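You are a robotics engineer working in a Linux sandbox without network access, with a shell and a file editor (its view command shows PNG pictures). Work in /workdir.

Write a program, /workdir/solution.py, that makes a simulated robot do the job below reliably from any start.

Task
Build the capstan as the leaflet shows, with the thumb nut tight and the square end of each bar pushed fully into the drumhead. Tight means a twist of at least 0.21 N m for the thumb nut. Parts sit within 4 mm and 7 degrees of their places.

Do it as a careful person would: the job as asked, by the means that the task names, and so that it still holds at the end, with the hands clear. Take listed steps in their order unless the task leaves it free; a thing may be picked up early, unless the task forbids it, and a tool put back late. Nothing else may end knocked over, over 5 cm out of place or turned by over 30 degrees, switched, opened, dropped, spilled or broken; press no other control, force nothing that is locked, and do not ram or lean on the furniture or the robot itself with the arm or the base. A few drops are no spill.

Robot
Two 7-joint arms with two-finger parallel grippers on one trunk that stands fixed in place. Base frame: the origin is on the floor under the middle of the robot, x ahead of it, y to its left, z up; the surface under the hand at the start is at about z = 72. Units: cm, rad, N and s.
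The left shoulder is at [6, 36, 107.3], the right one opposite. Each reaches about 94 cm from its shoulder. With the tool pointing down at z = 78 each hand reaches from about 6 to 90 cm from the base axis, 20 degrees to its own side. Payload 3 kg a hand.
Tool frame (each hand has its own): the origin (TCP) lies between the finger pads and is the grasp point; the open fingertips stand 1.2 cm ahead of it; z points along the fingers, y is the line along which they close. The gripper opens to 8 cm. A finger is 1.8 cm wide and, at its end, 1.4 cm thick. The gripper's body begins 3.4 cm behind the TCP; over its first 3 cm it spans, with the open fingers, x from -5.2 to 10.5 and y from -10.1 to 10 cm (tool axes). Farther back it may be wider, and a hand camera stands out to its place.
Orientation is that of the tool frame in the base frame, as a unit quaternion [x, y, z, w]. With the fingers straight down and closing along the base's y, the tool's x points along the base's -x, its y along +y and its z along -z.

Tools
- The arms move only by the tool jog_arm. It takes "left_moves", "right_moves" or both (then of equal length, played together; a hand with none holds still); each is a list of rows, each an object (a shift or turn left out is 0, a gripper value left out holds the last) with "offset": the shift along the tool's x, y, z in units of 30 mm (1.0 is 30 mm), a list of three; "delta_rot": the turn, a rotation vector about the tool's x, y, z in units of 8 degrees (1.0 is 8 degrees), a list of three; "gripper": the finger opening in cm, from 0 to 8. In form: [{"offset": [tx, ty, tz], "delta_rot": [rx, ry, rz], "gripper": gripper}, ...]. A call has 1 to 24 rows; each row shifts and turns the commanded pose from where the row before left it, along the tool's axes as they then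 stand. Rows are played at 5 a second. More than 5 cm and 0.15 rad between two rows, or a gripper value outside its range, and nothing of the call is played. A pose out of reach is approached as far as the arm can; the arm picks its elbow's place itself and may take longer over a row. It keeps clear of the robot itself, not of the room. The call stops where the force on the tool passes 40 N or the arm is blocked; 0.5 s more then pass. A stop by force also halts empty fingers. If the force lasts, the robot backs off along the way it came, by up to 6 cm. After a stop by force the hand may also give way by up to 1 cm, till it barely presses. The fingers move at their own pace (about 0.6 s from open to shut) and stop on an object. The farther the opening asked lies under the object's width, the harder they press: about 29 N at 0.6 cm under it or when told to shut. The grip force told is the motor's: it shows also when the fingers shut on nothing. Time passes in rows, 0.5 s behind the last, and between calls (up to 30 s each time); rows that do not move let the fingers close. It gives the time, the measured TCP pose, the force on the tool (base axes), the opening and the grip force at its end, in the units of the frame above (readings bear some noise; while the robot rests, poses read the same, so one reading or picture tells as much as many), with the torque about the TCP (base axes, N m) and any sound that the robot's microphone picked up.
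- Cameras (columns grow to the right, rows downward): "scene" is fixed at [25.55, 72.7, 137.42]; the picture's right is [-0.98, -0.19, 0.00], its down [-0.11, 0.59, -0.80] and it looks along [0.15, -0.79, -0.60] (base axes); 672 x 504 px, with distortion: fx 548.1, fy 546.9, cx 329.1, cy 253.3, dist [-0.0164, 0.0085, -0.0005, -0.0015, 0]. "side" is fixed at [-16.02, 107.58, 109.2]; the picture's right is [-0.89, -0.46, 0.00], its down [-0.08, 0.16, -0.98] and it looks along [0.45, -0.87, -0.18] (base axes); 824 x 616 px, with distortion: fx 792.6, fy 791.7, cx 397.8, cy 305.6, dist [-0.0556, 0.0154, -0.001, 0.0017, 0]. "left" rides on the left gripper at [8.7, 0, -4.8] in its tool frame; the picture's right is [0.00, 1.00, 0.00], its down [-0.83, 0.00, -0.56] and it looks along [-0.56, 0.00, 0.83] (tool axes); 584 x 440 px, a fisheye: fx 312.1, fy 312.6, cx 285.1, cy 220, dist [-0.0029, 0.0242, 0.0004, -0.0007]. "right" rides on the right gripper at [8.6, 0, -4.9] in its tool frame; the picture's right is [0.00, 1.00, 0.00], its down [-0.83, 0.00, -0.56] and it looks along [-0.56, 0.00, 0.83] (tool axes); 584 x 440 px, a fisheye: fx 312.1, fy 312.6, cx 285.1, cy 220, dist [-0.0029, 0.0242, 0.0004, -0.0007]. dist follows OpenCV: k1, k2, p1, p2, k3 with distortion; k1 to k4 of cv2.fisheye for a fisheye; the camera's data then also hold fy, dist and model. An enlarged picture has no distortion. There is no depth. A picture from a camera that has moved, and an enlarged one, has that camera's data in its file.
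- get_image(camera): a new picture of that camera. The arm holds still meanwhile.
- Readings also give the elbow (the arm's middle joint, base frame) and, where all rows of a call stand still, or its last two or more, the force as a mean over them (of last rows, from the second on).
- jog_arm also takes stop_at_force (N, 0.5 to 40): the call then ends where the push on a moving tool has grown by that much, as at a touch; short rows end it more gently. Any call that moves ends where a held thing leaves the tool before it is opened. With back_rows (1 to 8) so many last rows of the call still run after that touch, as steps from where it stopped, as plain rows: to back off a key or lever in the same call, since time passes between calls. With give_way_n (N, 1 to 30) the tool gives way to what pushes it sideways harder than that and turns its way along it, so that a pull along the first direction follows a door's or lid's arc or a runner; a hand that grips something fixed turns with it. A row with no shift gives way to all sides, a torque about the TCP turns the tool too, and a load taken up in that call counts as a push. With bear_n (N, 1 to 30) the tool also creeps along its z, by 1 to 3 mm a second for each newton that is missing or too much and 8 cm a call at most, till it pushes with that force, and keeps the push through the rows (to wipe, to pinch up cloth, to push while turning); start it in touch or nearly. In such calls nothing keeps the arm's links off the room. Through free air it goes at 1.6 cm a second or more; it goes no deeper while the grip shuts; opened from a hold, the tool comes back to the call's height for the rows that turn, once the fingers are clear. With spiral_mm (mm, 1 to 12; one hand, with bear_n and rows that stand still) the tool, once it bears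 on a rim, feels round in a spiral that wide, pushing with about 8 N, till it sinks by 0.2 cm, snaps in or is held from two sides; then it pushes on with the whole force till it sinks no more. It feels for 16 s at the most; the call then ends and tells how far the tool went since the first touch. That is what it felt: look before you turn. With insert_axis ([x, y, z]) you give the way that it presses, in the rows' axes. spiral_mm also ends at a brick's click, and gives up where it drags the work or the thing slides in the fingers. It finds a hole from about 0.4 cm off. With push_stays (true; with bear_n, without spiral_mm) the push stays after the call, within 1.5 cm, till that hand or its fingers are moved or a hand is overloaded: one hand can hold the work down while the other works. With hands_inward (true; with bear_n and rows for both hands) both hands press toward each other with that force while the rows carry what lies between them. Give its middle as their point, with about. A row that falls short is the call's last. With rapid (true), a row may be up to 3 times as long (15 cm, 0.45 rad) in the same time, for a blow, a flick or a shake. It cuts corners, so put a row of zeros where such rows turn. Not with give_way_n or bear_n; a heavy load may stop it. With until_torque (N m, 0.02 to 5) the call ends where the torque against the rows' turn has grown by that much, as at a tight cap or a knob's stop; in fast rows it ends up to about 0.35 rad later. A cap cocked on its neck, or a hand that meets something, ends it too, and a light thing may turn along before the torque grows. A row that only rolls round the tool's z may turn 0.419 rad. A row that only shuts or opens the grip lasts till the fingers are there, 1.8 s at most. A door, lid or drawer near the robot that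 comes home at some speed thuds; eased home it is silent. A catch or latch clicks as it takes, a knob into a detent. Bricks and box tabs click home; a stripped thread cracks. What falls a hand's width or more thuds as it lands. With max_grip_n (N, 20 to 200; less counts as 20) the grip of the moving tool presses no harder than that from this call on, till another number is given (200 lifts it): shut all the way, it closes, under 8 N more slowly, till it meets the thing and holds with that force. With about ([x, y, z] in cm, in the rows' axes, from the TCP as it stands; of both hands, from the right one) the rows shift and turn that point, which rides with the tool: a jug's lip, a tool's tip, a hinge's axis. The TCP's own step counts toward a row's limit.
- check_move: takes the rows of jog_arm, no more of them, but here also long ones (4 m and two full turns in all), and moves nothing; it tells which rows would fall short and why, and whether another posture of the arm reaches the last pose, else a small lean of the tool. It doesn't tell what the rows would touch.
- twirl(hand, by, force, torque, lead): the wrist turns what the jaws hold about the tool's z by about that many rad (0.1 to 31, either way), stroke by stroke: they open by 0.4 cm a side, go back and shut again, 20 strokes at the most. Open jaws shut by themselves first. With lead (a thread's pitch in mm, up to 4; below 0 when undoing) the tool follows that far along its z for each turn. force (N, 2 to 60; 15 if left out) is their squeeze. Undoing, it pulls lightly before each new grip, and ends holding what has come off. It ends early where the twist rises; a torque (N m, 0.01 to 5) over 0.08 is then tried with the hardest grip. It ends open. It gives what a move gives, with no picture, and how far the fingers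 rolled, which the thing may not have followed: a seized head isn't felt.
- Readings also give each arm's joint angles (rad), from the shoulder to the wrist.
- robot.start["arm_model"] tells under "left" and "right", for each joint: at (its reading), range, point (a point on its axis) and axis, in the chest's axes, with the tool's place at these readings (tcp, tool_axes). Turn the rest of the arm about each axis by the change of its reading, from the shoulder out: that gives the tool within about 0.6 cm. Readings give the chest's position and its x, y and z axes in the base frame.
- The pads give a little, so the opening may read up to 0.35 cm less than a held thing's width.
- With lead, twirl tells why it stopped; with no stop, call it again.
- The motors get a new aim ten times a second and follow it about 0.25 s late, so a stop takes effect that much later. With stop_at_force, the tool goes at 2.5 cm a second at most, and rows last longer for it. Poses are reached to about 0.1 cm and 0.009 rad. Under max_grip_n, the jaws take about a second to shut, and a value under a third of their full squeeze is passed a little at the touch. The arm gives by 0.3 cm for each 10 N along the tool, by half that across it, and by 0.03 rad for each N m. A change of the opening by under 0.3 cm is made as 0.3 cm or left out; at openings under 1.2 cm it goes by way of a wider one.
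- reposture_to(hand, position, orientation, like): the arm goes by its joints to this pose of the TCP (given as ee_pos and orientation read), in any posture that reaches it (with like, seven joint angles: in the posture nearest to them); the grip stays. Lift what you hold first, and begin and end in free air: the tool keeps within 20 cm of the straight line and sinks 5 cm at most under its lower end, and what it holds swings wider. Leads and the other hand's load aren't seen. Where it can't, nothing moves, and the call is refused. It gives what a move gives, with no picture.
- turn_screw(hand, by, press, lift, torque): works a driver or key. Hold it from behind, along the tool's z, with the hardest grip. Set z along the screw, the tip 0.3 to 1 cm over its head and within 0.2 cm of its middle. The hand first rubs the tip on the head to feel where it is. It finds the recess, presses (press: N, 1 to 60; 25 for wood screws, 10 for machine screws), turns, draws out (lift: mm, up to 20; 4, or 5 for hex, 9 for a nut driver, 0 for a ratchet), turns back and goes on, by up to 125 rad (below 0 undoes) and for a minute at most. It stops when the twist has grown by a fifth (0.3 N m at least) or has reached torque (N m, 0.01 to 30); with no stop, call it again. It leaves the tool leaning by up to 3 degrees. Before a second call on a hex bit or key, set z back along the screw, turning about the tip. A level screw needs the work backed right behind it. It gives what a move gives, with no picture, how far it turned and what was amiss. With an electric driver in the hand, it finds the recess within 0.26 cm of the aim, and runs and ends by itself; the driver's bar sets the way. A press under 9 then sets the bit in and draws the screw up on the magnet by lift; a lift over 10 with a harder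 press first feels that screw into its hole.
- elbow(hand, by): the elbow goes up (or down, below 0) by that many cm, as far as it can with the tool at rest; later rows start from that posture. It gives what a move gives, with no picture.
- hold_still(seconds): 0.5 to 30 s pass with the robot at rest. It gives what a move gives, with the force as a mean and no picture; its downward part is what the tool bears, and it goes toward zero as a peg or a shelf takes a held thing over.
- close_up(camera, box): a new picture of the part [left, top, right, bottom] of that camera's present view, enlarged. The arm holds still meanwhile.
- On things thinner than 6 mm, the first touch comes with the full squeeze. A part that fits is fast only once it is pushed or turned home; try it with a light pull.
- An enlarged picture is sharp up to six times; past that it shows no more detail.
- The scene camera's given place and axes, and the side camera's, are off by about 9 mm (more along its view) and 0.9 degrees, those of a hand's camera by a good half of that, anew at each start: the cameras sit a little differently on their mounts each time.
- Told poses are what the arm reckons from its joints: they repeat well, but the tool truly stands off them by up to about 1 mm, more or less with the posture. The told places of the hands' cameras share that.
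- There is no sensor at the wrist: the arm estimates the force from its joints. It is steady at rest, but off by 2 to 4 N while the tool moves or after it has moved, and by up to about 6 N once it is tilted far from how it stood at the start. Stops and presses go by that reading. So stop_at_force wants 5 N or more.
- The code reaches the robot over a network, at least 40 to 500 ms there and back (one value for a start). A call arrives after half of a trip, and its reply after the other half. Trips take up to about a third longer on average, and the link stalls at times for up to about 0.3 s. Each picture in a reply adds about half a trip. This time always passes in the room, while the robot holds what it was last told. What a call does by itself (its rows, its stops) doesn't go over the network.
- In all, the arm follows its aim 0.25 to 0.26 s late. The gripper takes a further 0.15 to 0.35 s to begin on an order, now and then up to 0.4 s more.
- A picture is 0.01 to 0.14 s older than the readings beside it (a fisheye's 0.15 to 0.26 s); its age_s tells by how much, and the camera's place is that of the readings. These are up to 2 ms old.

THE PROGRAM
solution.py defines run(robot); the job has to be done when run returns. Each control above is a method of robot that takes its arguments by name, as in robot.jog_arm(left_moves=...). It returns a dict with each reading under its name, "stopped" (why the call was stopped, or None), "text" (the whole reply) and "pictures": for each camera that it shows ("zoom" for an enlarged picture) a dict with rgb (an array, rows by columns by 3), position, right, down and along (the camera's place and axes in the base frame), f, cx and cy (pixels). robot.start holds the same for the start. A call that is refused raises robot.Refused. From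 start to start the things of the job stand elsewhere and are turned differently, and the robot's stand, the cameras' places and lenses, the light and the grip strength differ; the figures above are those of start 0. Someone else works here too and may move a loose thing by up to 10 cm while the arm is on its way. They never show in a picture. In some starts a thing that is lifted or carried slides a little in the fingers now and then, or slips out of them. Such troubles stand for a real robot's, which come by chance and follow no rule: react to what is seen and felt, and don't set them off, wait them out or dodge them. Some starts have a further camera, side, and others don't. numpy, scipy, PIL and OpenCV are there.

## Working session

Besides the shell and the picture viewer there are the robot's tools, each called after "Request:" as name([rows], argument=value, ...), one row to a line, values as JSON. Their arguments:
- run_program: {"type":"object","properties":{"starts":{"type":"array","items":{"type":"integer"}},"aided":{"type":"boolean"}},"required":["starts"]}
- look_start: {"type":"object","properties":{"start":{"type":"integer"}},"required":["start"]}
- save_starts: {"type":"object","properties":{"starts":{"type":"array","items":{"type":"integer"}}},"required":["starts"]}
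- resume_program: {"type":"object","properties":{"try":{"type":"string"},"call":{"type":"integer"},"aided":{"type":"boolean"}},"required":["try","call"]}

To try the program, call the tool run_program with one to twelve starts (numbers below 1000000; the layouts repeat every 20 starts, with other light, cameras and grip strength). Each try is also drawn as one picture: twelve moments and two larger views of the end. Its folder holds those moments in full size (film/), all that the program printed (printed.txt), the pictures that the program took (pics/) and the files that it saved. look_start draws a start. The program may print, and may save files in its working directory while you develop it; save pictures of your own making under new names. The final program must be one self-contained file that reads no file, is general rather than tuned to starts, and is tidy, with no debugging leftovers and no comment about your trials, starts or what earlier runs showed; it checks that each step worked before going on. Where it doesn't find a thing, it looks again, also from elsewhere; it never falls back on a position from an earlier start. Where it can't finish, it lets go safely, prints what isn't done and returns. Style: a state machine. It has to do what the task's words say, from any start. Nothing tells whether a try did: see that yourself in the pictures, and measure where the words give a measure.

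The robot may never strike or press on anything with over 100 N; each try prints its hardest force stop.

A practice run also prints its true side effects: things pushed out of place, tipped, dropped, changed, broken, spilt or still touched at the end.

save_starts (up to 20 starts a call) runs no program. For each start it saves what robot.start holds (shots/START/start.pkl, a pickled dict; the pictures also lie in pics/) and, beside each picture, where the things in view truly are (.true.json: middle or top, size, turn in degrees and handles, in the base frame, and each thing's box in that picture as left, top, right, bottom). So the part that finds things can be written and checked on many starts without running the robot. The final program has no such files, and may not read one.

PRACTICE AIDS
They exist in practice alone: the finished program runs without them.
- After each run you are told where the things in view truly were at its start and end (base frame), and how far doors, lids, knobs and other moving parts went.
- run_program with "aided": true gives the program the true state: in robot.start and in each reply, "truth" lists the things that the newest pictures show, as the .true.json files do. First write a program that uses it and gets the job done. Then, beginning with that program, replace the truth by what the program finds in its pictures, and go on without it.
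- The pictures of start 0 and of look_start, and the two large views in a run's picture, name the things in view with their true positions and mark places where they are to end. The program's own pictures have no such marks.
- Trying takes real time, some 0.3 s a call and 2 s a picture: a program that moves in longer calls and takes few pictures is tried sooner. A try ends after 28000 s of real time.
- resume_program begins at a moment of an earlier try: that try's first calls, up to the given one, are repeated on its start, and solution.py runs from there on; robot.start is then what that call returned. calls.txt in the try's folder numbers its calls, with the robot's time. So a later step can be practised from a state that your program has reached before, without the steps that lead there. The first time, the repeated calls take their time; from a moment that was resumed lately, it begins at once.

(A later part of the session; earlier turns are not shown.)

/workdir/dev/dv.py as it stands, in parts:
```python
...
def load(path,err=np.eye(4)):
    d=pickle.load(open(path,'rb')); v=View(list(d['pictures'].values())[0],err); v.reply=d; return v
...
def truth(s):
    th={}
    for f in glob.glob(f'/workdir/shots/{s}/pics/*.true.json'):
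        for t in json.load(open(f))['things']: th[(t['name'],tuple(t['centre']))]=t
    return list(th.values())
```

```bash
cd /workdir; cat src/b_fit.py; cat src/c_parts.py; cat dev/dv.py; cat dev/base0.py
```

```text
# ----------------------------------------------------------------------------
# Fitting shapes to the edges in pictures
# ----------------------------------------------------------------------------

# Only ratios between these colours are used, so light and colour cast drop out.
COLOURS = {
    "mat": (40, 44, 43), "deck": (115, 85, 54), "steel": (30, 29, 26), "iron": (30, 26, 21),
    "oak": (38, 20, 10), "brass": (80, 55, 16), "drum": (100, 58, 33), "red": (66, 20, 14),
    "ash": (120, 89, 43), "holder": (70, 67, 59), "pad": (26, 23, 19), "hand": (100, 92, 78),
    "hole": (22, 11, 6),
}
DARK = 5.0
MOSTLY_HUE = np.eye(3) - 0.7 / 3


def tint(colours):
    """Logarithmic colour in which brightness counts far less than hue."""
    return np.log(np.asarray(colours, float) + DARK) @ MOSTLY_HUE


TINTS = {name: tint(colour) for name, colour in COLOURS.items()}


def expected_edges(view, body, others, spacing=5.0):
    """The body's visible edges between two materials: points, image normals, colour steps."""
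    eye = carry(inverse(body.pose), view.eye)
    pixel = np.linalg.norm(eye - body.shape[0].middle) / view.focal[0]
    parts = [solid.outline(eye, spacing * pixel) for solid in body.shape]
    points, tangents = (np.concatenate(p) for p in zip(*parts))
    pixels = view.project(carry(body.pose, points))
    along = unit(view.project(carry(body.pose, points + 0.01 * tangents)) - pixels)
    keep = view.shows(pixels, 5)
    points, pixels, normals = points[keep], pixels[keep], along[keep, ::-1] * (1, -1)
    distance = np.linalg.norm(points - eye, axis=1)
    sides = np.concatenate([pixels + d * normals for d in (-0.7, 0.7, -2.5, 2.5)])
    reach, material, owner = (a.reshape(4, -1) for a in cast([body, *others], view.eye, view.rays(sides)))
    keep = (material[0] != material[1]) & (material[0] == material[2]) & (material[1] == material[3])
    keep &= (material != "vague").all(0)
    hidden = reach[:2] < distance - 0.15 - 3 * pixel
    keep &= ~hidden.any(0) & (owner[:2] == 0).any(0)
    steps = np.array([TINTS[b] - TINTS[a] for a, b in material[:2, keep].T]).reshape(-1, 3)
    clear = np.linalg.norm(steps, axis=1) > 0.15
    return points[keep][clear], normals[keep][clear], steps[clear]


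def find_edges(view, pixels, normals, steps, reach):
    """Along each normal, the offset of the picture's edge that best shows the colour step."""
    offsets = np.arange(-np.ceil(reach) - 3, np.ceil(reach) + 3.1, 0.5)
    line = pixels[:, None] + offsets[:, None] * normals[:, None]
    beside = normals[:, None, ::-1] * (1.5, -1.5)
    profile = sum(view.colours(line + k * beside) for k in (-1, 0, 1)) / 3
    slope = np.linalg.norm(profile[:, 6:-4] - profile[:, 4:-6], axis=2)
    tints = tint(profile)
    seen = tints[:, 10:] - tints[:, :-10]
    size, wanted = np.linalg.norm(seen, axis=2), np.linalg.norm(steps, axis=1)[:, None]
    likeness = np.einsum("nmc,nc->nm", seen, steps) / (size * wanted + 1e-9)
    score = np.clip((likeness - 0.5) * 2, 0, 1) * np.minimum(size / wanted, 1)
    offsets = offsets[5:-5]
    peak = (slope[:, 1:-1] >= slope[:, :-2]) & (slope[:, 1:-1] > slope[:, 2:]) & (slope[:, 1:-1] > 0.8)
    score = score[:, 1:-1] * peak * view.shows(line[:, 6:-6])
    best = np.argmax(score * np.exp(-0.7 * (offsets[1:-1] / reach) ** 2), axis=1)
    rows = np.arange(len(best))
    a, b, c = (slope[rows, best + k] for k in range(3))
    fine = 0.25 * (a - c) / np.minimum(a - 2 * b + c, -1e-6)
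    return offsets[best + 1] + np.clip(fine, -0.5, 0.5), score[rows, best] > 0.25


def adjust(pairs, others, arrange, spread, reach):
    """Fit parameters so that each (view, body) pair's edges lie on those in the picture.

    arrange(parameters) sets the poses, spread is each parameter's expected size and reach (cm)
    is how far the edges may be off at first. Gives the share of the edges that were found.
    """
    spread = np.asarray(spread, float)
    values = np.zeros(len(spread))
    share = 0.0
    for stage in (reach, 0.6 * reach, 0.3 * reach, 0.12 * reach, 0.0, 0.0):
        arrange(values)
        matches, expected = [], 0
        for view, body in pairs:
            points, normals, steps = expected_edges(view, body, [o for o in others if o is not body])
            expected += len(points)
            if len(points):
                places = carry(body.pose, points)
                window = max(3.0, stage * view.focal[0] / np.linalg.norm(places.mean(0) - view.eye))
                pixels = view.project(places)
                offset, good = find_edges(view, pixels, normals, steps, window)
                goal = np.sum(pixels * normals, 1) + offset
                matches.append((view, body, points[good], normals[good], goal[good], window))
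        if sum(len(m[2]) for m in matches) < 12:
            return 0.0
        scale = np.concatenate([np.full(len(m[2]), m[5] / 4) for m in matches])

        def misses(trial):
            arrange(trial)
            return np.concatenate([np.sum(view.project(carry(body.pose, points)) * normals, 1) - goal
                                   for view, body, points, normals, goal, _ in matches])

        miss = misses(values)
        slopes = np.column_stack([(misses(values + 1e-3 * step) - miss) / 1e-3 for step in np.diag(spread)])
        change = np.zeros(len(spread))
        for _ in range(8):
            weight = 1 / (1 + ((miss + slopes @ change) / scale) ** 2) ** 2 / (8 * scale**2)
            normal = slopes.T @ (slopes * weight[:, None]) + np.eye(len(spread))
            change = -np.linalg.solve(normal, slopes.T @ (weight * miss) + values / spread)
        values = values + change * spread
        share = np.sum(np.abs(misses(values)) < 1.5) / expected
    return share


def fit(views, body, others, spread, reach, pivot=None):
    """Move the body onto its edges; spread is in cm and degrees, in the axes of pivot."""
    start = body.pose
    pivot = start if pivot is None else pivot
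    spread = np.asarray(spread, float) * np.repeat([1, np.pi / 180], 3)
    free = spread > 0

    def arrange(values):
        step = np.zeros(6)
        step[free] = values
        body.pose = pivot @ twist(step) @ inverse(pivot) @ start

    return adjust([(view, body) for view in views], others, arrange, spread[free], reach)


# ----------------------------------------------------------------------------
# The parts of the kit (cm)
# ----------------------------------------------------------------------------

CORNER = 1 / np.cos(np.pi / 6)
DECK_TOP, DISC_TOP, BARREL_TOP, KEY_TOP, STUD_TOP = 1.6, 2.8, 7.6, 9.0, 11.7
BARREL_FLAT = 1.8

# The origin is under the middle of the base; a slot lies along x.
BARREL = [
    box((-6.5, 6.5), (-6.5, 6.5), (1.0, DECK_TOP), "deck"),
    box((-6.5, 6.5), (-6.5, 6.5), (0.0, 1.0), "steel"),
    lathe([(4.7, DECK_TOP), (4.7, DISC_TOP)], "iron", 64),
    lathe([(BARREL_FLAT * CORNER, DISC_TOP), (BARREL_FLAT * CORNER, BARREL_TOP)], "oak", 6, 30),
    lathe([(0.8 * CORNER, BARREL_TOP), (0.8 * CORNER, KEY_TOP - 0.2), (0.63 * CORNER, KEY_TOP)], "oak", 6, 30),
    lathe([(0.4, KEY_TOP), (0.4, STUD_TOP - 0.1), (0.3, STUD_TOP)], "brass", 24),
]

# The origin is at the foot of the straight back; x points away from the barrel.
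WHELP_HEIGHT = 5.8
WHELP = [
    slab([(0.12, 0), (2.03, 0), (2.15, 0.12), (2.15, 1.3), (1.62, 2.7), (0, 2.7), (0, 0.12)], 0.8, "red"),
    slab([(0, 2.7), (1.62, 2.7), (1.32, 4.4), (0, 4.4)], 0.8, "red"),
    slab([(0, 4.4), (1.32, 4.4), (1.67, 4.6), (1.67, WHELP_HEIGHT), (0, WHELP_HEIGHT)], 0.8, "red"),
]
HOLDER = [box((-0.45, 2.6), (-0.85, 0.85), (0.0, 1.0), "holder")]

# The origin is under the middle; a bar hole lies along x.
DRUM_RADIUS, DRUM_TOP, HUB_TOP, HOLE_LEVEL, HOLE_MOUTH = 4.4, 2.2, 3.3, 1.25, 1.04
DRUMHEAD = [lathe([(DRUM_RADIUS, low), (DRUM_RADIUS, high)], material, 64) for low, high, material in
            ((0.0, 0.2, "drum"), (0.2, 0.5, "iron"), (0.5, 1.8, "drum"), (1.8, 2.1, "iron"), (2.1, DRUM_TOP, "drum"))]
DRUMHEAD.append(lathe([(2.1, DRUM_TOP), (2.1, HUB_TOP)], "iron"))

# The origin is under the middle; a corner lies along x.
NUT_HEIGHT = 1.8
NUT = [lathe([(1.4, 0.4), (1.4, 1.5), (1.15, NUT_HEIGHT)], "brass", 12), lathe([(0.9, 0.0), (0.9, 0.4)], "brass", 24)]

# The origin is the middle of the square end; x runs to the handle.
BAR_LENGTH = 10.4
BAR = [
    Solid([(x, a * s, b * s) for x, s in ((0, 0.27), (0.15, 0.4), (4.2, 0.4)) for a in (-1, 1) for b in (-1, 1)], "ash"),
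    lathe([(0.4, 4.2), (0.33, BAR_LENGTH - 0.18), (0.18, BAR_LENGTH)], "ash", 20, place=turn(Y, 90)),
]


def finger_shape(opening):
    """Both fingers in the tool frame; faces that aren't modelled closely are vague."""
    shape = []
    for side in (-1, 1):
        for top, inner, outer, material in ((-0.53, 0.35, 0.96, "pad"), (-0.53, 0.02, 0.35, "vague"),
                                            (-0.6, 0.96, 1.43, "hand")):
            corners = [(0.88, top), (-0.9, top), (0.88, 0.92), (-0.9, 0.92), (0.58, 1.22), (-0.6, 1.22)]
            shape.append(Solid([(x, side * (opening / 2 + y), z) for x, z in corners for y in (inner, outer)], material))
        arm = [(0.9, 0.85, -0.6), (0.9, 1.5, -0.6), (1.1, 1.6, -3.4), (1.1, 3.2, -2.4), (1.1, 3.2, -3.4)]
        shape.append(Solid([(a * x, side * (opening / 2 + y), z) for x, y, z in arm for a in (-1, 1)], "vague"))
    return shape
import sys,glob,pickle,json,os
import numpy as np,cv2
np.set_printoptions(precision=3,suppress=True,linewidth=200)
for f in sorted(glob.glob('/workdir/src/[a-y]_*.py')): exec(compile(open(f).read(),f,'exec'))
def load(path,err=np.eye(4)):
    d=pickle.load(open(path,'rb')); v=View(list(d['pictures'].values())[0],err); v.reply=d; return v
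def loadpic(png,err=np.eye(4)):
    c=json.load(open(png[:-4]+'.json')); c['rgb']=cv2.imread(png)[:,:,::-1]; return View(c,err)
def bright(v,g=0.65,k=1):
    im=(255*(v.rgb[:,:,::-1]/255.)**g).astype(np.uint8).copy()
    return cv2.resize(im,None,fx=k,fy=k,interpolation=cv2.INTER_CUBIC) if k!=1 else im
def dots(im,px,col,k=1,r=0):
    for u in np.atleast_2d(px):
        if np.all(np.abs(u)<1e4): cv2.circle(im,(int(((u[0]+.5)*k-.5)*8),int(((u[1]+.5)*k-.5)*8)),max(4,r*8),col,-1,cv2.LINE_AA,3)
def overlay(v,bodies,k=1,im=None,col=(0,255,0),sp=6):
    if im is None: im=bright(v,k=k)
    for b in bodies:
        e=carry(inverse(b.pose),v.eye)
        for s in b.shape:
            p,t=s.outline(e,sp*np.linalg.norm(e-s.middle)/v.focal[0])
            if not len(p): continue
            P=carry(b.pose,p); d=np.linalg.norm(P-v.eye,axis=1)
            ok=cast(bodies,v.eye,unit(P-v.eye))[0]>d-0.1
            dots(im,v.project(P[ok]),col,k)
    return im
def tile(ims,cols,path=None,H=None):
    if H: ims=[cv2.resize(i,(int(i.shape[1]*H/i.shape[0]),H),interpolation=cv2.INTER_AREA) for i in ims]
    h=max(i.shape[0] for i in ims); ims=[np.pad(i,((0,h-i.shape[0]),(0,0),(0,0))) for i in ims]
    rows=[np.hstack(ims[i:i+cols]) for i in range(0,len(ims),cols)]
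    W=max(r.shape[1] for r in rows)
    out=np.vstack([np.pad(r,((0,0),(0,W-r.shape[1]),(0,0))) for r in rows])
    cv2.imwrite(path or '/workdir/m1.png',out)
def truth(s):
    th={}
    for f in glob.glob(f'/workdir/shots/{s}/pics/*.true.json'):
        for t in json.load(open(f))['things']: th[(t['name'],tuple(t['centre']))]=t
    return list(th.values())
import numpy as np, cv2, pickle, json, time
from scipy.spatial.transform import Rotation as Rot
DOWN = np.array([[-1.,0,0],[0,1,0],[0,0,-1]])
def Rz(a): return Rot.from_euler('z',a,degrees=True).as_matrix()
def Ry(a): return Rot.from_euler('y',a,degrees=True).as_matrix()
def Rx(a): return Rot.from_euler('x',a,degrees=True).as_matrix()
class B:
    def __init__(s,robot):
        s.r=robot; s.last=robot.start; s.n=0
    def pose(s,h):
        return np.array(s.last[h+'_ee_pos'],float), Rot.from_quat(s.last[h+'_orientation']).as_matrix()
    def rows(s,p0,R0,p1,R1,step=4.5,rstep=0.14,grip=None):
        rv=Rot.from_matrix(R0.T@R1).as_rotvec()
        n=max(1,int(np.ceil(np.linalg.norm(p1-p0)/step)),int(np.ceil(np.linalg.norm(rv)/rstep)))
        out=[];R=R0
        for i in range(n):
            row={'offset':(R.T@(p1-p0)/n/3).tolist(),'delta_rot':(np.degrees(rv/n)/8).tolist()}
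            if grip is not None: row['gripper']=grip
            out.append(row); R=R@Rot.from_rotvec(rv/n).as_matrix()
        return out
    def move(s,h,p,R=None,grip=None,step=4.5,rstep=0.14,**kw):
        p0,R0=s.pose(h); p=np.array(p,float)
        if R is None:R=R0
        rows=s.rows(p0,R0,p,R,step,rstep,grip)
        for i in range(0,len(rows),24):
            s.last=s.r.jog_arm(**{h+'_moves':rows[i:i+24]},**kw)
            if s.last['stopped']: break
        q,Q=s.pose(h)
        print('move',h,np.round(p,2),'err',np.round(q-p,3),np.round(np.degrees(Rot.from_matrix(Q@R.T).as_rotvec()),2),'F',s.last[h+'_ft_force'],'M',s.last[h+'_moment'],'w',s.last[h+'_grip_width'],'t',s.last['t'],s.last['stopped'],list(s.last.get('pictures',{})))
        return s.last
    def grip(s,h,w,n=4,**kw):
        s.last=s.r.jog_arm(**{h+'_moves':[{'gripper':w}]*n},**kw)
        print('grip',h,w,s.last[h+'_grip_width'],s.last[h+'_gripper_force'],'F',s.last[h+'_ft_force'],s.last['t'],s.last['stopped'])
    def save(s,name,d):
        pickle.dump(d,open(name+'.pkl','wb'))
        for k,v in d['pictures'].items(): cv2.imwrite(f'{name}_{k}.png',v['rgb'][:,:,::-1])
    def img(s,cam,name):
        d=s.r.get_image(camera=cam); s.save(name,d); return d
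    def zoom(s,cam,box,name):
        d=s.r.close_up(camera=cam,box=box); s.save(name,d); return d
```

```bash
cd /workdir; cat solution.py; cat dev/mont.py; ls shots/0 shots/0/pics; cat shots/0/pics/*scene*.true.json | head -80
```

```text
import numpy as np, cv2, pickle, json, time
from scipy.spatial.transform import Rotation as Rot
DOWN = np.array([[-1.,0,0],[0,1,0],[0,0,-1]])
def Rz(a): return Rot.from_euler('z',a,degrees=True).as_matrix()
def Ry(a): return Rot.from_euler('y',a,degrees=True).as_matrix()
def Rx(a): return Rot.from_euler('x',a,degrees=True).as_matrix()
class B:
    def __init__(s,robot):
        s.r=robot; s.last=robot.start; s.n=0
    def pose(s,h):
        return np.array(s.last[h+'_ee_pos'],float), Rot.from_quat(s.last[h+'_orientation']).as_matrix()
    def rows(s,p0,R0,p1,R1,step=4.5,rstep=0.14,grip=None):
        rv=Rot.from_matrix(R0.T@R1).as_rotvec()
        n=max(1,int(np.ceil(np.linalg.norm(p1-p0)/step)),int(np.ceil(np.linalg.norm(rv)/rstep)))
        out=[];R=R0
        for i in range(n):
            row={'offset':(R.T@(p1-p0)/n/3).tolist(),'delta_rot':(np.degrees(rv/n)/8).tolist()}
            if grip is not None: row['gripper']=grip
            out.append(row); R=R@Rot.from_rotvec(rv/n).as_matrix()
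        return out
    def move(s,h,p,R=None,grip=None,step=4.5,rstep=0.14,**kw):
        p0,R0=s.pose(h); p=np.array(p,float)
        if R is None:R=R0
        rows=s.rows(p0,R0,p,R,step,rstep,grip)
        for i in range(0,len(rows),24):
            s.last=s.r.jog_arm(**{h+'_moves':rows[i:i+24]},**kw)
            if s.last['stopped']: break
        q,Q=s.pose(h)
        print('move',h,np.round(p,2),'err',np.round(q-p,3),np.round(np.degrees(Rot.from_matrix(Q@R.T).as_rotvec()),2),'F',s.last[h+'_ft_force'],'M',s.last[h+'_moment'],'w',s.last[h+'_grip_width'],'t',s.last['t'],s.last['stopped'],list(s.last.get('pictures',{})))
        return s.last
    def grip(s,h,w,n=4,**kw):
        s.last=s.r.jog_arm(**{h+'_moves':[{'gripper':w}]*n},**kw)
        print('grip',h,w,s.last[h+'_grip_width'],s.last[h+'_gripper_force'],'F',s.last[h+'_ft_force'],s.last['t'],s.last['stopped'])
    def save(s,name,d):
        pickle.dump(d,open(name+'.pkl','wb'))
        for k,v in d['pictures'].items(): cv2.imwrite(f'{name}_{k}.png',v['rgb'][:,:,::-1])
    def img(s,cam,name):
        d=s.r.get_image(camera=cam); s.save(name,d); return d
    def zoom(s,cam,box,name):
        d=s.r.close_up(camera=cam,box=box); s.save(name,d); return d
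def proj(c,P):
    q=np.array([c['right'],c['down'],c['along']])@(np.array(P)-c['position'])
    r=np.hypot(q[0],q[1]); th=np.arctan2(r,q[2]); 
    return np.array([c['cx']+c['f']*th*q[0]/r,c['cy']+c['f']*th*q[1]/r])
def run(robot):
    b=B(robot)
    def view(h,C,yaw,tilt,dist,size,name,zmin=0):
        C=np.array(C,float)
        R=Rz(yaw)@Ry(tilt)@DOWN
        p=C-R@(np.array([8.7,0,-4.8])+dist*np.array([-.56,0,.83]))
        p[2]=max(p[2],zmin)
        b.move(h,p,R)
        zoomat(h,C,size,name)
    def zoomat(h,C,size,name):
        p,R=b.pose(h)
        c=dict(robot.start['pictures'][h]); c.update(position=p+R@np.array([8.7,0,-4.8]),right=R[:,1],down=R@[-.827,0,-.562],along=R@[-.562,0,.827])
        u=proj(c,C); w=312*size/np.linalg.norm(C-c['position'])
        b.zoom(h,[int(max(0,u[0]-w)),int(max(0,u[1]-w)),int(min(583,u[0]+w)),int(min(439,u[1]+w))],name)
    b.move('left',[45,40,105],DOWN)
    for i,(yaw,tilt,dist) in enumerate([(0,0,22),(0,30,22),(-90,0,22),(-90,25,22),(90,0,22),(90,25,22),(0,-10,25)]):
        view('right',[49,0,75],yaw,tilt,dist,10,f'cal{i}',89)
    for i,(yaw,tilt) in enumerate([(0,0),(0,30),(60,-20),(120,-20),(90,0)]):
        view('right',[31.8,3.1,75],yaw,tilt,16,6,f'drum{i}',80)
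    b.move('right',[40,-15,92],DOWN)
    for i,(yaw,tilt) in enumerate([(0,0),(0,30),(0,-25),(90,0),(150,-15)]):
        view('right',[35.5,-24,74.1],yaw,tilt,15,6,f'bar{i}',79)
    b.move('right',[40,-15,92],DOWN)
    for i,(yaw,tilt) in enumerate([(0,-25),(-30,-15),(30,-20),(90,-5),(-90,-5)]):
        view('left',[43.5,24,76.3],yaw,tilt,15,4,f'whelp{i}',84)
    for i,(yaw,tilt) in enumerate([(0,30),(0,-10),(-60,-25),(-90,-5)]):
        view('left',[39.1,31.1,73.8],yaw,tilt,15,2.6,f'nut{i}',82)
    R=Rz(90)@DOWN
    b.move('left',[43.46,24.3,86],R,grip=3)
    b.move('left',[43.46,24.3,78.5],R,step=1.5)
    b.grip('left',0)
    b.move('left',[43.46,24.3,92],R)
    b.move('left',[43,14,96],DOWN)
    for i,(yaw,tilt) in enumerate([(90,-45),(70,-45),(110,-40)]):
        view('right',[43,14,93.5],yaw,tilt,24,4.2,f'held{i}')
    b.move('right',[40,-25,92],DOWN)
    b.move('left',[43,24,96],DOWN)
    zoomat('left',np.array([43,24,93.5]),4,'own')
import sys,cv2,numpy as np
out=sys.argv[1]; cols=int(sys.argv[2]); H=int(sys.argv[3]); g=float(sys.argv[4])
ims=[cv2.imread(f) for f in sys.argv[5:]]
ims=[cv2.resize(i,(int(i.shape[1]*H/i.shape[0]),H),interpolation=cv2.INTER_AREA if i.shape[0]>H else cv2.INTER_CUBIC) for i in ims]
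ims=[(255*(i/255.)**g).astype(np.uint8) for i in ims]
rows=[np.hstack(ims[i:i+cols]) for i in range(0,len(ims),cols)]
W=max(r.shape[1] for r in rows)
cv2.imwrite(out,np.vstack([np.pad(r,((0,0),(0,W-r.shape[1]),(0,0))) for r in rows]))
shots/0:
pics
start.pkl

shots/0/pics:
000_left.json
000_left.png
000_left.true.json
000_right.json
000_right.png
000_right.true.json
000_scene.json
000_scene.png
000_scene.true.json
000_side.json
000_side.png
000_side.true.json
{"time_s": 0.0, "things": [{"name": "capstan whelp", "centre": [55.5, 18.5, 75.8], "size": [2.2, 0.8, 5.8], "yaw": -90.0, "tilt": 0, "foot_top_z": [72.9, 78.7], "box": [174, 332, 190, 364]}, {"name": "capstan whelp", "centre": [55.5, 24.0, 75.8], "size": [2.2, 0.8, 5.8], "yaw": -90.0, "tilt": 0, "foot_top_z": [72.9, 78.7], "box": [159, 360, 176, 392]}, {"name": "capstan whelp", "centre": [49.5, 18.5, 75.8], "size": [2.2, 0.8, 5.8], "yaw": -90.0, "tilt": 0, "foot_top_z": [72.9, 78.7], "box": [214, 337, 227, 369]}, {"name": "capstan whelp", "centre": [49.5, 24.0, 75.8], "size": [2.2, 0.8, 5.8], "yaw": -90.0, "tilt": 0, "foot_top_z": [72.9, 78.7], "box": [201, 365, 216, 399]}, {"name": "capstan whelp", "centre": [43.5, 18.5, 75.8], "size": [2.2, 0.8, 5.8], "yaw": -90.0, "tilt": 0, "foot_top_z": [72.9, 78.7], "box": [254, 342, 266, 375]}, {"name": "capstan whelp", "centre": [43.5, 24.0, 75.8], "size": [2.2, 0.8, 5.8], "yaw": -90.0, "tilt": 0, "foot_top_z": [72.9, 78.7], "box": [243, 371, 256, 404]}, {"name": "drumhead", "centre": [31.8, 3.1, 74.5], "size": [8.8, 8.8, 3.3], "yaw": 87.0, "tilt": 0, "foot_top_z": [72.9, 76.2], "box": [326, 287, 379, 332]}, {"name": "capstan bar", "centre": [56.5, -24.0, 74.1], "size": [10.4, 0.8, 0.8], "yaw": -90.0, "tilt": 0, "foot_top_z": [73.7, 74.5], "box": [246, 198, 262, 226]}, {"name":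 "capstan bar", "centre": [52.3, -24.0, 74.1], "size": [10.4, 0.8, 0.8], "yaw": -90.0, "tilt": 0, "foot_top_z": [73.7, 74.5], "box": [266, 200, 281, 228]}, {"name": "capstan bar", "centre": [48.1, -24.0, 74.1], "size": [10.4, 0.8, 0.8], "yaw": -90.0, "tilt": 0, "foot_top_z": [73.7, 74.5], "box": [286, 202, 299, 230]}, {"name": "capstan bar", "centre": [43.9, -24.0, 74.1], "size": [10.4, 0.8, 0.8], "yaw": -90.0, "tilt": 0, "foot_top_z": [73.7, 74.5], "box": [306, 204, 318, 232]}, {"name": "capstan bar", "centre": [39.7, -24.0, 74.1], "size": [10.4, 0.8, 0.8], "yaw": -90.0, "tilt": 0, "foot_top_z": [73.7, 74.5], "box": [326, 206, 337, 234]}, {"name": "capstan bar", "centre": [35.5, -24.0, 74.1], "size": [10.4, 0.8, 0.8], "yaw": -90.0, "tilt": 0, "foot_top_z": [73.7, 74.5], "box": [347, 208, 357, 236]}, {"name": "thumb nut", "centre": [39.1, 31.1, 73.8], "size": [2.8, 2.8, 1.8], "yaw": -21.0, "tilt": 0, "foot_top_z": [72.9, 74.7], "box": [257, 434, 279, 457]}, {"name": "capstan barrel", "centre": [49.0, 0.0, 78.7], "size": [13.0, 13.0, 11.7], "yaw": -90.0, "tilt": 0, "foot_top_z": [72.9, 84.6], "box": [211, 236, 302, 319]}, {"name": "capstan leaflet", "centre": [78.0, -4.0, 85.3], "size": [42.0, 19.3, 26.5], "yaw": -81.0, "tilt": 0, "foot_top_z": [72.0, 98.5], "box": [-18, 138, 192, 344]}]}
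```

View /workdir/start0/pics/000_scene.png

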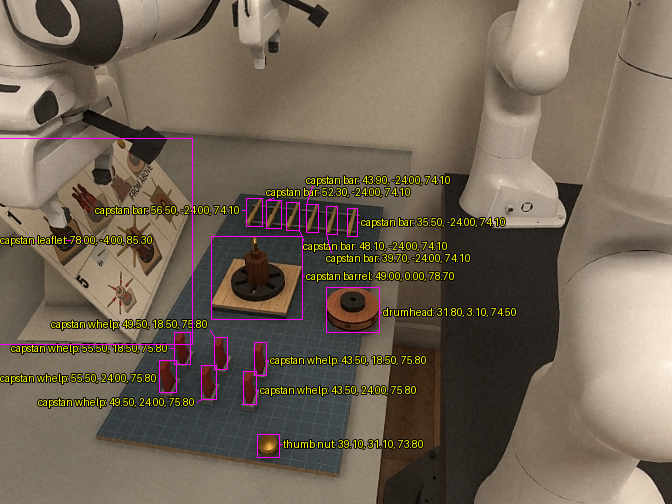

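```bash
cd /workdir; ls runs/*/ | head -150; python3 - <<'E'
import sys; sys.path.insert(0,'dev')
from dv import *
for s in range(20):
    t=truth(s)
    d=pickle.load(open(f'shots/{s}/start.pkl','rb'))
    g=lambda n:[(x['centre'],x['yaw'],x['tilt']) for x in t if x['name']==n]
    print(s,'B',g('capstan barrel')[0][0][:2],'D',g('drumhead'),'N',g('thumb nut'),'L',g('capstan leaflet'),d['left_ee_pos'],d['right_ee_pos'],d['chest position'])
E
```

```text
runs/002_start0/:
barrel1.pkl
barrel1_right.png
barrel1z.pkl
barrel1z_zoom.png
barrel_side.pkl
barrel_side_zoom.png
bars1.pkl
bars1_right.png
calls.txt
film
film.png
leaf_r.pkl
leaf_r2.pkl
leaf_r2_right.png
leaf_r_right.png
leaf_rz.pkl
leaf_rz_zoom.png
leaf_side.pkl
leaf_side_zoom.png
pics
printed.txt
solution.py
whelps1.pkl
whelps1_left.png
whelps_side.pkl
whelps_side_zoom.png

runs/003_start0/:
barrel2.pkl
barrel2_right.png
barrel2z.pkl
barrel2z_zoom.png
barrel_side.pkl
barrel_side_zoom.png
bars.pkl
bars_right.png
bars_side.pkl
bars_side_zoom.png
barsz.pkl
barsz_zoom.png
calls.txt
drum.pkl
drum_right.png
drum_side.pkl
drum_side_zoom.png
drumz.pkl
drumz_zoom.png
film
film.png
l0.png
l1.png
l2.png
l3.png
leaf.pkl
leaf0.pkl
leaf0_zoom.png
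leaf1.pkl
leaf1_zoom.png
leaf2.pkl
leaf2_zoom.png
leaf3.pkl
leaf3_zoom.png
leaf_right.png
nut.pkl
nut_left.png
nut_side.pkl
nut_side_zoom.png
nutz.pkl
nutz_zoom.png
pics
printed.txt
solution.py
top.pkl
top_right.png
topz.pkl
topz_zoom.png
w1.pkl
w1_left.png
w2.pkl
w2_left.png
w2z.pkl
w2z_zoom.png

runs/004_start0/:
cal0.pkl
cal0_left.png
cal0z.pkl
cal0z_zoom.png
cal1.pkl
cal10.pkl
cal10_left.png
cal10z.pkl
cal10z_zoom.png
cal11.pkl
cal11_left.png
cal11z.pkl
cal11z_zoom.png
cal1_left.png
cal1z.pkl
cal1z_zoom.png
cal2.pkl
cal2_left.png
cal2z.pkl
cal2z_zoom.png
cal3.pkl
cal3_left.png
cal3z.pkl
cal3z_zoom.png
cal4.pkl
cal4_left.png
cal4z.pkl
cal4z_zoom.png
cal5.pkl
cal5_left.png
cal5z.pkl
cal5z_zoom.png
cal6.pkl
cal6_left.png
cal6z.pkl
cal6z_zoom.png
cal7.pkl
cal7_left.png
cal7z.pkl
cal7z_zoom.png
cal8.pkl
cal8_left.png
cal8z.pkl
cal8z_zoom.png
cal9.pkl
cal9_left.png
cal9z.pkl
cal9z_zoom.png
calls.txt
film
film.png
finger0.pkl
finger0_zoom.png
finger1.pkl
finger1_zoom.png
finger2.pkl
finger2_zoom.png
hand0.pkl
hand0_zoom.png
hand1.pkl
hand1_zoom.png
pics
printed.txt
solution.py

0 B [49.0, 0.0] D [([31.8, 3.1, 74.5], 87.0, 0)] N [([39.1, 31.1, 73.8], -21.0, 0)] L [([78.0, -4.0, 85.3], -81.0, 0)] [60.91, 23.43, 104.97] [51.76, -24.07, 107.69] [0.01, -0.01, 107.31]
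1 B [59.0, 5.0] D [([43.9, 13.9, 74.5], 53.0, 0)] N [([53.3, 15.0, 73.8], -27.0, 0)] L [([86.5, 3.1, 85.3], -87.0, 0)] [54.84, 36.37, 107.94] [65.84, -22.33, 103.02] [-0.01, 0.01, 107.29]
2 B [64.0, 0.0] D [([51.0, 22.5, 74.5], -90.0, 0)] N [([62.5, 37.7, 72.9], 112.0, 0)] L [] [57.38, 23.65, 101.43] [51.09, -23.03, 107.35] [0.0, 0.01, 107.3]
3 B [54.0, 5.0] D [([35.8, 27.2, 74.5], 41.0, 0)] N [([42.7, 17.5, 73.8], 128.0, 0)] L [] [47.57, 33.32, 108.64] [55.4, -11.18, 100.78] [-0.0, -0.0, 107.32]
4 B [49.0, 0.0] D [([28.9, 3.1, 74.5], -72.0, 11)] N [([42.4, 10.5, 73.8], 167.0, 0)] L [([75.6, -8.2, 85.3], -90.0, 0)] [58.19, 20.32, 101.33] [57.29, -27.83, 105.45] [-0.01, -0.01, 107.3]
5 B [59.0, 10.0] D [([46.4, 11.0, 74.5], -86.0, 0)] N [([38.3, 21.8, 73.2], -85.0, 37)] L [] [50.84, 37.49, 104.07] [52.33, -8.67, 101.04] [-0.01, 0.0, 107.29]
6 B [64.0, 5.0] D [([49.7, 18.2, 74.5], 158.0, 0)] N [([43.0, 33.5, 72.9], 50.0, 0)] L [] [57.61, 36.81, 103.23] [54.63, -10.63, 97.88] [-0.01, 0.0, 107.3]
7 B [59.0, 5.0] D [([42.5, 29.4, 74.5], 58.0, 0)] N [([37.8, 13.7, 72.9], -90.0, 0)] L [] [52.69, 32.0, 104.08] [51.3, -12.95, 104.55] [-0.01, -0.02, 107.31]
8 B [49.0, 5.0] D [([32.6, 33.3, 74.5], -6.0, 0)] N [([43.0, 34.0, 73.8], -90.0, 0)] L [([77.1, 0.9, 85.3], -96.0, 0)] [48.95, 36.2, 105.87] [59.18, -13.99, 104.65] [0.0, -0.0, 107.3]
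9 B [59.0, -10.0] D [([44.1, -18.8, 74.5], 97.0, 0)] N [([38.3, -1.6, 73.2], 122.0, 34)] L [([85.4, -17.6, 85.3], -90.0, 0)] [63.07, 15.84, 102.3] [59.76, -36.27, 104.91] [0.0, -0.01, 107.32]
10 B [54.0, 0.0] D [([36.9, 15.7, 74.5], 151.0, 0)] N [([46.2, 9.5, 73.8], 166.0, 0)] L [([83.2, 10.9, 85.3], -99.0, 0)] [62.71, 29.03, 106.17] [55.49, -24.73, 106.7] [-0.01, 0.02, 107.3]
11 B [49.0, -5.0] D [([32.3, 17.6, 74.5], -107.0, 0)] N [([38.4, 1.8, 73.8], 137.0, 0)] L [([78.1, -12.3, 85.3], -101.0, 0)] [55.8, 19.56, 102.4] [59.67, -31.75, 107.47] [0.0, -0.01, 107.29]
12 B [59.0, 0.0] D [([45.4, 17.0, 74.5], 31.0, 0)] N [([44.1, -0.9, 73.8], -33.0, 0)] L [] [57.89, 31.77, 104.48] [61.95, -18.27, 99.58] [0.0, 0.01, 107.32]
13 B [69.0, 5.0] D [([53.8, 28.9, 74.5], 140.0, 0)] N [([61.2, 15.9, 73.8], 59.0, 0)] L [] [49.77, 33.55, 106.02] [62.63, -17.27, 99.2] [-0.02, 0.01, 107.31]
14 B [64.0, 0.0] D [([48.8, 4.7, 74.5], 67.0, 0)] N [([55.6, 14.5, 73.8], -89.0, 0)] L [] [64.71, 21.8, 99.38] [64.6, -21.35, 98.78] [0.0, -0.01, 107.3]
15 B [64.0, -5.0] D [([48.1, 8.6, 74.5], -167.0, 0)] N [([53.2, 27.3, 73.8], 121.0, 0)] L [] [56.73, 20.83, 106.4] [50.96, -24.1, 104.09] [-0.0, 0.0, 107.31]
16 B [54.0, 5.0] D [([37.6, -0.1, 74.5], 52.0, 0)] N [([42.9, 12.3, 73.8], -65.0, 0)] L [] [61.79, 25.51, 98.7] [50.12, -12.98, 99.45] [0.01, -0.02, 107.29]
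17 B [54.0, 5.0] D [([36.2, 20.2, 74.5], -145.0, 0)] N [([43.2, 4.2, 73.8], -149.0, 0)] L [] [48.06, 28.32, 99.26] [56.7, -15.18, 105.51] [-0.01, 0.02, 107.3]
18 B [54.0, 0.0] D [([39.4, 23.3, 74.5], -80.0, 0)] N [([44.3, 32.1, 73.8], -103.0, 0)] L [] [54.79, 27.44, 108.54] [57.3, -15.07, 104.71] [0.0, -0.01, 107.32]
19 B [69.0, 0.0] D [([48.5, -0.6, 74.4], -150.0, 10)] N [([47.9, 21.9, 72.9], 153.0, 0)] L [] [53.95, 21.21, 101.01] [60.2, -30.42, 102.81] [0.02, 0.0, 107.29]
```

```bash
cd /workdir; ls runs/005_start0 runs/006_start0 runs/007_start0 | grep png | tr '\n' ' '; python3 dev/mont.py m1.png 4 400 0.65 runs/003_start0/leaf0_zoom.png runs/003_start0/leaf1_zoom.png runs/003_start0/leaf2_zoom.png runs/003_start0/leaf3_zoom.png runs/003_start0/top_right.png runs/003_start0/bars_right.png runs/003_start0/w2_left.png; cat runs/005_start0/printed.txt | head -60
```

```text
at_zoom.png drum_heldf_right.png drum_pre_zoom.png drum_side_zoom.png drum_under_zoom.png film.png grasp_zoom.png held_zoom.png heldf_left.png pre_zoom.png whelp_edge_zoom.png whelp_flat_zoom.png bar_heldf_right.png bar_pre_zoom.png bar_side_zoom.png film.png whelp_edge_zoom.png whelp_flat_zoom.png bar0_zoom.png bar1_zoom.png bar2_zoom.png bar3_zoom.png bar4_zoom.png cal0_zoom.png cal1_zoom.png cal2_zoom.png cal3_zoom.png cal4_zoom.png cal5_zoom.png cal6_zoom.png drum0_zoom.png drum1_zoom.png drum2_zoom.png drum3_zoom.png drum4_zoom.png film.png held0_zoom.png held1_zoom.png held2_zoom.png nut0_zoom.png nut1_zoom.png nut2_zoom.png nut3_zoom.png own_zoom.png whelp0_zoom.png whelp1_zoom.png whelp2_zoom.png whelp3_zoom.png whelp4_zoom.png move right [ 40. -40. 105.] err [-0.05  0.03 -0.07] [ 0.11 -0.11  0.11] F [0.2, -0.3, -0.3] M [0.1, 0.08, 0.24] w 8.01 t 1.6 None []
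move left [48. 22. 92.] err [ 0.02 -0.09 -0.02] [ 0.08 -0.24 -0.16] F [-2.5, -1.5, -2.4] M [0.22, -0.31, 0.03] w 8.01 t 4.7 None []
hold 5.8 [48.03, 21.92, 92.0] [0.706, 0.708, 0.001, 0.0] [-3.2, -2.3, -2.4] [0.31, -0.38, 0.01]
hold 6.9 [48.04, 21.92, 92.0] [0.706, 0.708, 0.001, 0.0] [-3.2, -2.1, -2.5] [0.28, -0.38, 0.01]
hold 8.1 [48.03, 21.92, 92.0] [0.706, 0.708, 0.001, 0.0] [-3.1, -2.1, -2.5] [0.29, -0.37, 0.01]
zero 8.9 [48.04, 21.92, 92.0] [0.706, 0.708, 0.001, 0.0] [-3.2, -2.1, -2.6] [0.3, -0.37, 0.01]
zero 9.8 [48.03, 21.92, 92.0] [0.706, 0.708, 0.001, 0.0] [-3.1, -2.1, -2.5] [0.28, -0.37, 0.01]
0 0.05 10.6 [48.01, 22.03, 92.0] [0.706, 0.708, 0.001, 0.0] [-2.9, -1.4, -2.8] [0.14, -0.35, -0.01]
0 0.05 11.5 [48.01, 22.02, 92.0] [0.706, 0.708, 0.001, 0.0] [-2.9, -1.3, -2.7] [0.13, -0.35, 0.0]
0 0.05 12.3 [47.99, 22.15, 92.01] [0.706, 0.708, 0.001, 0.0] [-2.9, -0.8, -3.7] [0.1, -0.35, 0.01]
0 -0.05 13.2 [48.01, 22.04, 92.0] [0.706, 0.708, 0.001, 0.0] [-2.9, -0.6, -3.7] [0.06, -0.36, 0.02]
0 -0.05 14.0 [48.02, 22.05, 92.0] [0.706, 0.708, 0.001, 0.0] [-2.8, -0.7, -3.7] [0.05, -0.35, 0.01]
0 -0.05 14.9 [48.02, 21.93, 92.0] [0.706, 0.708, 0.001, 0.0] [-2.0, -1.0, -3.5] [0.03, -0.23, -0.07]
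1 0.05 15.7 [48.03, 21.93, 92.0] [0.706, 0.708, 0.001, 0.0] [-2.0, -1.0, -3.5] [0.04, -0.21, -0.06]
1 0.05 16.6 [48.13, 21.94, 92.01] [0.706, 0.708, 0.001, 0.0] [-2.0, -0.7, -3.8] [-0.01, -0.23, -0.02]
1 0.05 17.4 [48.12, 21.94, 92.01] [0.706, 0.708, 0.001, 0.0] [-2.1, -0.7, -3.7] [-0.01, -0.24, -0.01]
1 -0.05 18.3 [48.12, 21.94, 92.01] [0.706, 0.708, 0.001, 0.0] [-2.1, -0.7, -3.6] [0.0, -0.23, -0.01]
1 -0.05 19.1 [48.12, 21.94, 92.01] [0.706, 0.708, 0.001, 0.0] [-2.2, -0.7, -3.7] [0.0, -0.24, -0.01]
1 -0.05 19.9 [48.01, 21.93, 92.01] [0.706, 0.708, 0.001, 0.0] [-1.3, -1.1, -3.2] [0.09, -0.19, 0.01]
2 0.05 20.8 [48.01, 21.94, 92.01] [0.706, 0.708, 0.001, 0.0] [-1.4, -1.1, -3.3] [0.08, -0.19, 0.01]
2 0.05 21.6 [48.01, 21.94, 91.88] [0.706, 0.708, 0.001, 0.0] [-0.7, -1.1, -3.4] [0.09, -0.14, 0.05]
2 0.05 22.5 [48.01, 21.94, 91.89] [0.706, 0.708, 0.001, 0.0] [-0.7, -1.0, -3.4] [0.08, -0.15, 0.05]
2 -0.05 23.4 [48.01, 21.94, 91.89] [0.706, 0.708, 0.001, 0.0] [-0.7, -1.0, -3.4] [0.08, -0.14, 0.04]
2 -0.05 24.2 [48.01, 21.94, 91.89] [0.706, 0.708, 0.001, 0.0] [-0.7, -1.0, -3.4] [0.09, -0.15, 0.05]
2 -0.05 25.2 [48.01, 21.94, 92.0] [0.706, 0.708, 0.001, 0.0] [-0.7, -1.4, -4.7] [0.12, -0.14, -0.06]
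r1 0.3 26.1 [48.01, 21.94, 92.0] [0.706, 0.708, 0.001, 0.0] [-0.7, -1.4, -4.8] [0.13, -0.14, -0.05]
r1 0.3 26.9 [48.02, 21.94, 92.0] [0.706, 0.708, 0.004, -0.004] [-1.0, -0.2, -5.2] [0.01, -0.15, -0.03]
r1 -0.3 27.8 [48.01, 21.94, 91.99] [0.706, 0.708, 0.004, -0.004] [-1.1, -0.2, -5.3] [0.0, -0.17, -0.03]
r1 -0.3 28.6 [48.01, 21.95, 91.99] [0.706, 0.708, 0.001, 0.0] [-1.1, -0.2, -5.4] [0.06, -0.2, -0.09]
r2 0.3 29.4 [48.01, 21.95, 92.0] [0.71, 0.705, 0.001, 0.0] [-1.3, -0.3, -5.7] [0.08, -0.22, -0.1]
r2 0.3 30.3 [48.01, 21.95, 92.0] [0.709, 0.705, 0.001, 0.0] [-1.3, -0.3, -5.6] [0.07, -0.23, -0.1]
r2 -0.3 31.2 [48.01, 21.95, 92.0] [0.709, 0.705, 0.001, 0.0] [-1.3, -0.4, -5.7] [0.09, -0.23, -0.1]
r2 -0.3 32.1 [48.01, 21.95, 92.0] [0.706, 0.708, 0.001, 0.0] [-1.1, -0.8, -5.1] [0.08, -0.26, -0.1]
move left [43.46 24.2  84.  ] err [ 0.05  0.05 -0.05] [-0.08  0.08  0.08] F [0.4, 0.1, -1.3] M [0.0, -0.1, 0.0] w 2.99 t 37.4 None []
move left [43.46 24.2  84.  ] err [-0.06  0.04  0.05] [ 0.    0.   -0.16] F [-0.4, 1.4, -1.9] M [-0.09, -0.14, -0.06] w 2.99 t 38.2 None []
move left [43.46 24.2  84.  ] err [ 0.07 -0.04 -0.06] [ 0.    0.   -0.16] F [-0.2, 1.0, -1.2] M [-0.17, -0.13, -0.05] w 2.99 t 39.1 None []
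move left [43.46 24.2  84.  ] err [-0.04 -0.05  0.04] [ 0.    0.   -0.16] F [0.1, 1.6, -2.1] M [-0.14, -0.14, -0.12] w 2.99 t 39.9 None []
move left [43.46 24.2  78.4 ] err [ 0.04  0.1  -0.01] [0.   0.16 0.49] F [-1.4, 2.3, -2.2] M [-0.36, -0.17, 0.08] w 2.99 t 41.6 None []
move left [43.46 24.2  78.4 ] err [-0.08 -0.08  0.  ] [ 0.08  0.08 -0.16] F [-1.2, 2.5, -3.4] M [-0.25, -0.14, -0.05] w 2.99 t 42.5 None []
grip left 0 0.77 28.8 F [-1.5, 2.0, -2.7] 44.6 None
move left [43.46 24.2  80.  ] err [-0.05 -0.06  0.02] [-0.08  0.08  0.  ] F [-0.6, 0.0, -3.9] M [-0.09, 0.03, -0.15] w 0.77 t 46.3 None []
move left [43.46 24.2  90.  ] err [ 0.07  0.04 -0.05] [-0.08  0.24  0.  ] F [-0.4, 2.7, -3.2] M [-0.24, -0.14, 0.01] w 0.77 t 47.6 None []
move left [43.46 24.2  92.  ] err [0.08 0.04 0.02] [-0.08 -0.35 -0.03] F [-2.1, 0.4, -2.5] M [-0.03, -0.33, -0.01] w 0.77 t 52.9 None []
move left [43.46 24.2  92.  ] err [-0.03 -0.05 -0.04] [ 0.2   0.16 -0.07] F [-3.2, 0.8, -3.2] M [-0.06, -0.3, -0.02] w 0.77 t 56.0 None []
move left [43.46 24.2  92.  ] err [-0.03  0.08 -0.05] [ 0.02  0.26 -0.09] F [-1.0, 1.4, -3.3] M [-0.23, -0.07, -0.02] w 0.77 t 59.4 None []
move left [ 45.  40. 105.] err [-0.11 -0.07  0.06] [ 0.11 -0.34  0.46] F [-2.5, 1.5, -3.9] M [-0.18, -0.45, -0.15] w 0.77 t 63.2 None []
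move right [ 31.8 -10.   95. ] err [-0.01 -0.07  0.07] [-0.23 -0.11 -0.11] F [-0.4, -0.4, 1.8] M [0.15, -0.14, 0.04] w 8.01 t 65.5 None []
move right [31.8  3.1 82. ] err [-0.02  0.07  0.03] [-0.23  0.11  0.  ] F [-0.5, 0.6, 1.1] M [-0.06, 0.01, 0.12] w 8.01 t 67.2 None []
move right [31.8   3.1  76.45] err [-0.01  0.09 -0.04] [0.34 0.23 0.  ] F [1.2, 0.8, 0.3] M [-0.02, 0.45, 0.15] w 8.01 t 68.9 None []
move right [31.8   3.1  76.45] err [0.03 0.01 0.  ] [-0.11 -0.23  0.  ] F [1.6, 1.0, 1.1] M [-0.13, 0.35, 0.04] w 8.01 t 69.7 None []
grip right 0 4.16 29.4 F [1.6, 0.7, 1.1] 71.8 None
move right [31.8  3.1 90. ] err [-0.03 -0.13  0.07] [-0.11 -0.11  0.  ] F [0.3, 0.4, -1.4] M [-0.05, 0.3, 0.22] w 4.16 t 73.8 None []
move right [ 40.    3.1 100. ] err [ 0.    0.04 -0.01] [-0.19  0.09  0.02] F [0.2, -3.2, -2.5] M [0.27, 0.47, -0.75] w 4.16 t 77.3 None []
move right [ 40.    3.1 100. ] err [ 0.01  0.07 -0.05] [ 0.2  -0.23  0.01] F [0.4, 0.1, -1.0] M [-0.12, 0.05, 0.07] w 4.14 t 80.5 None []
```

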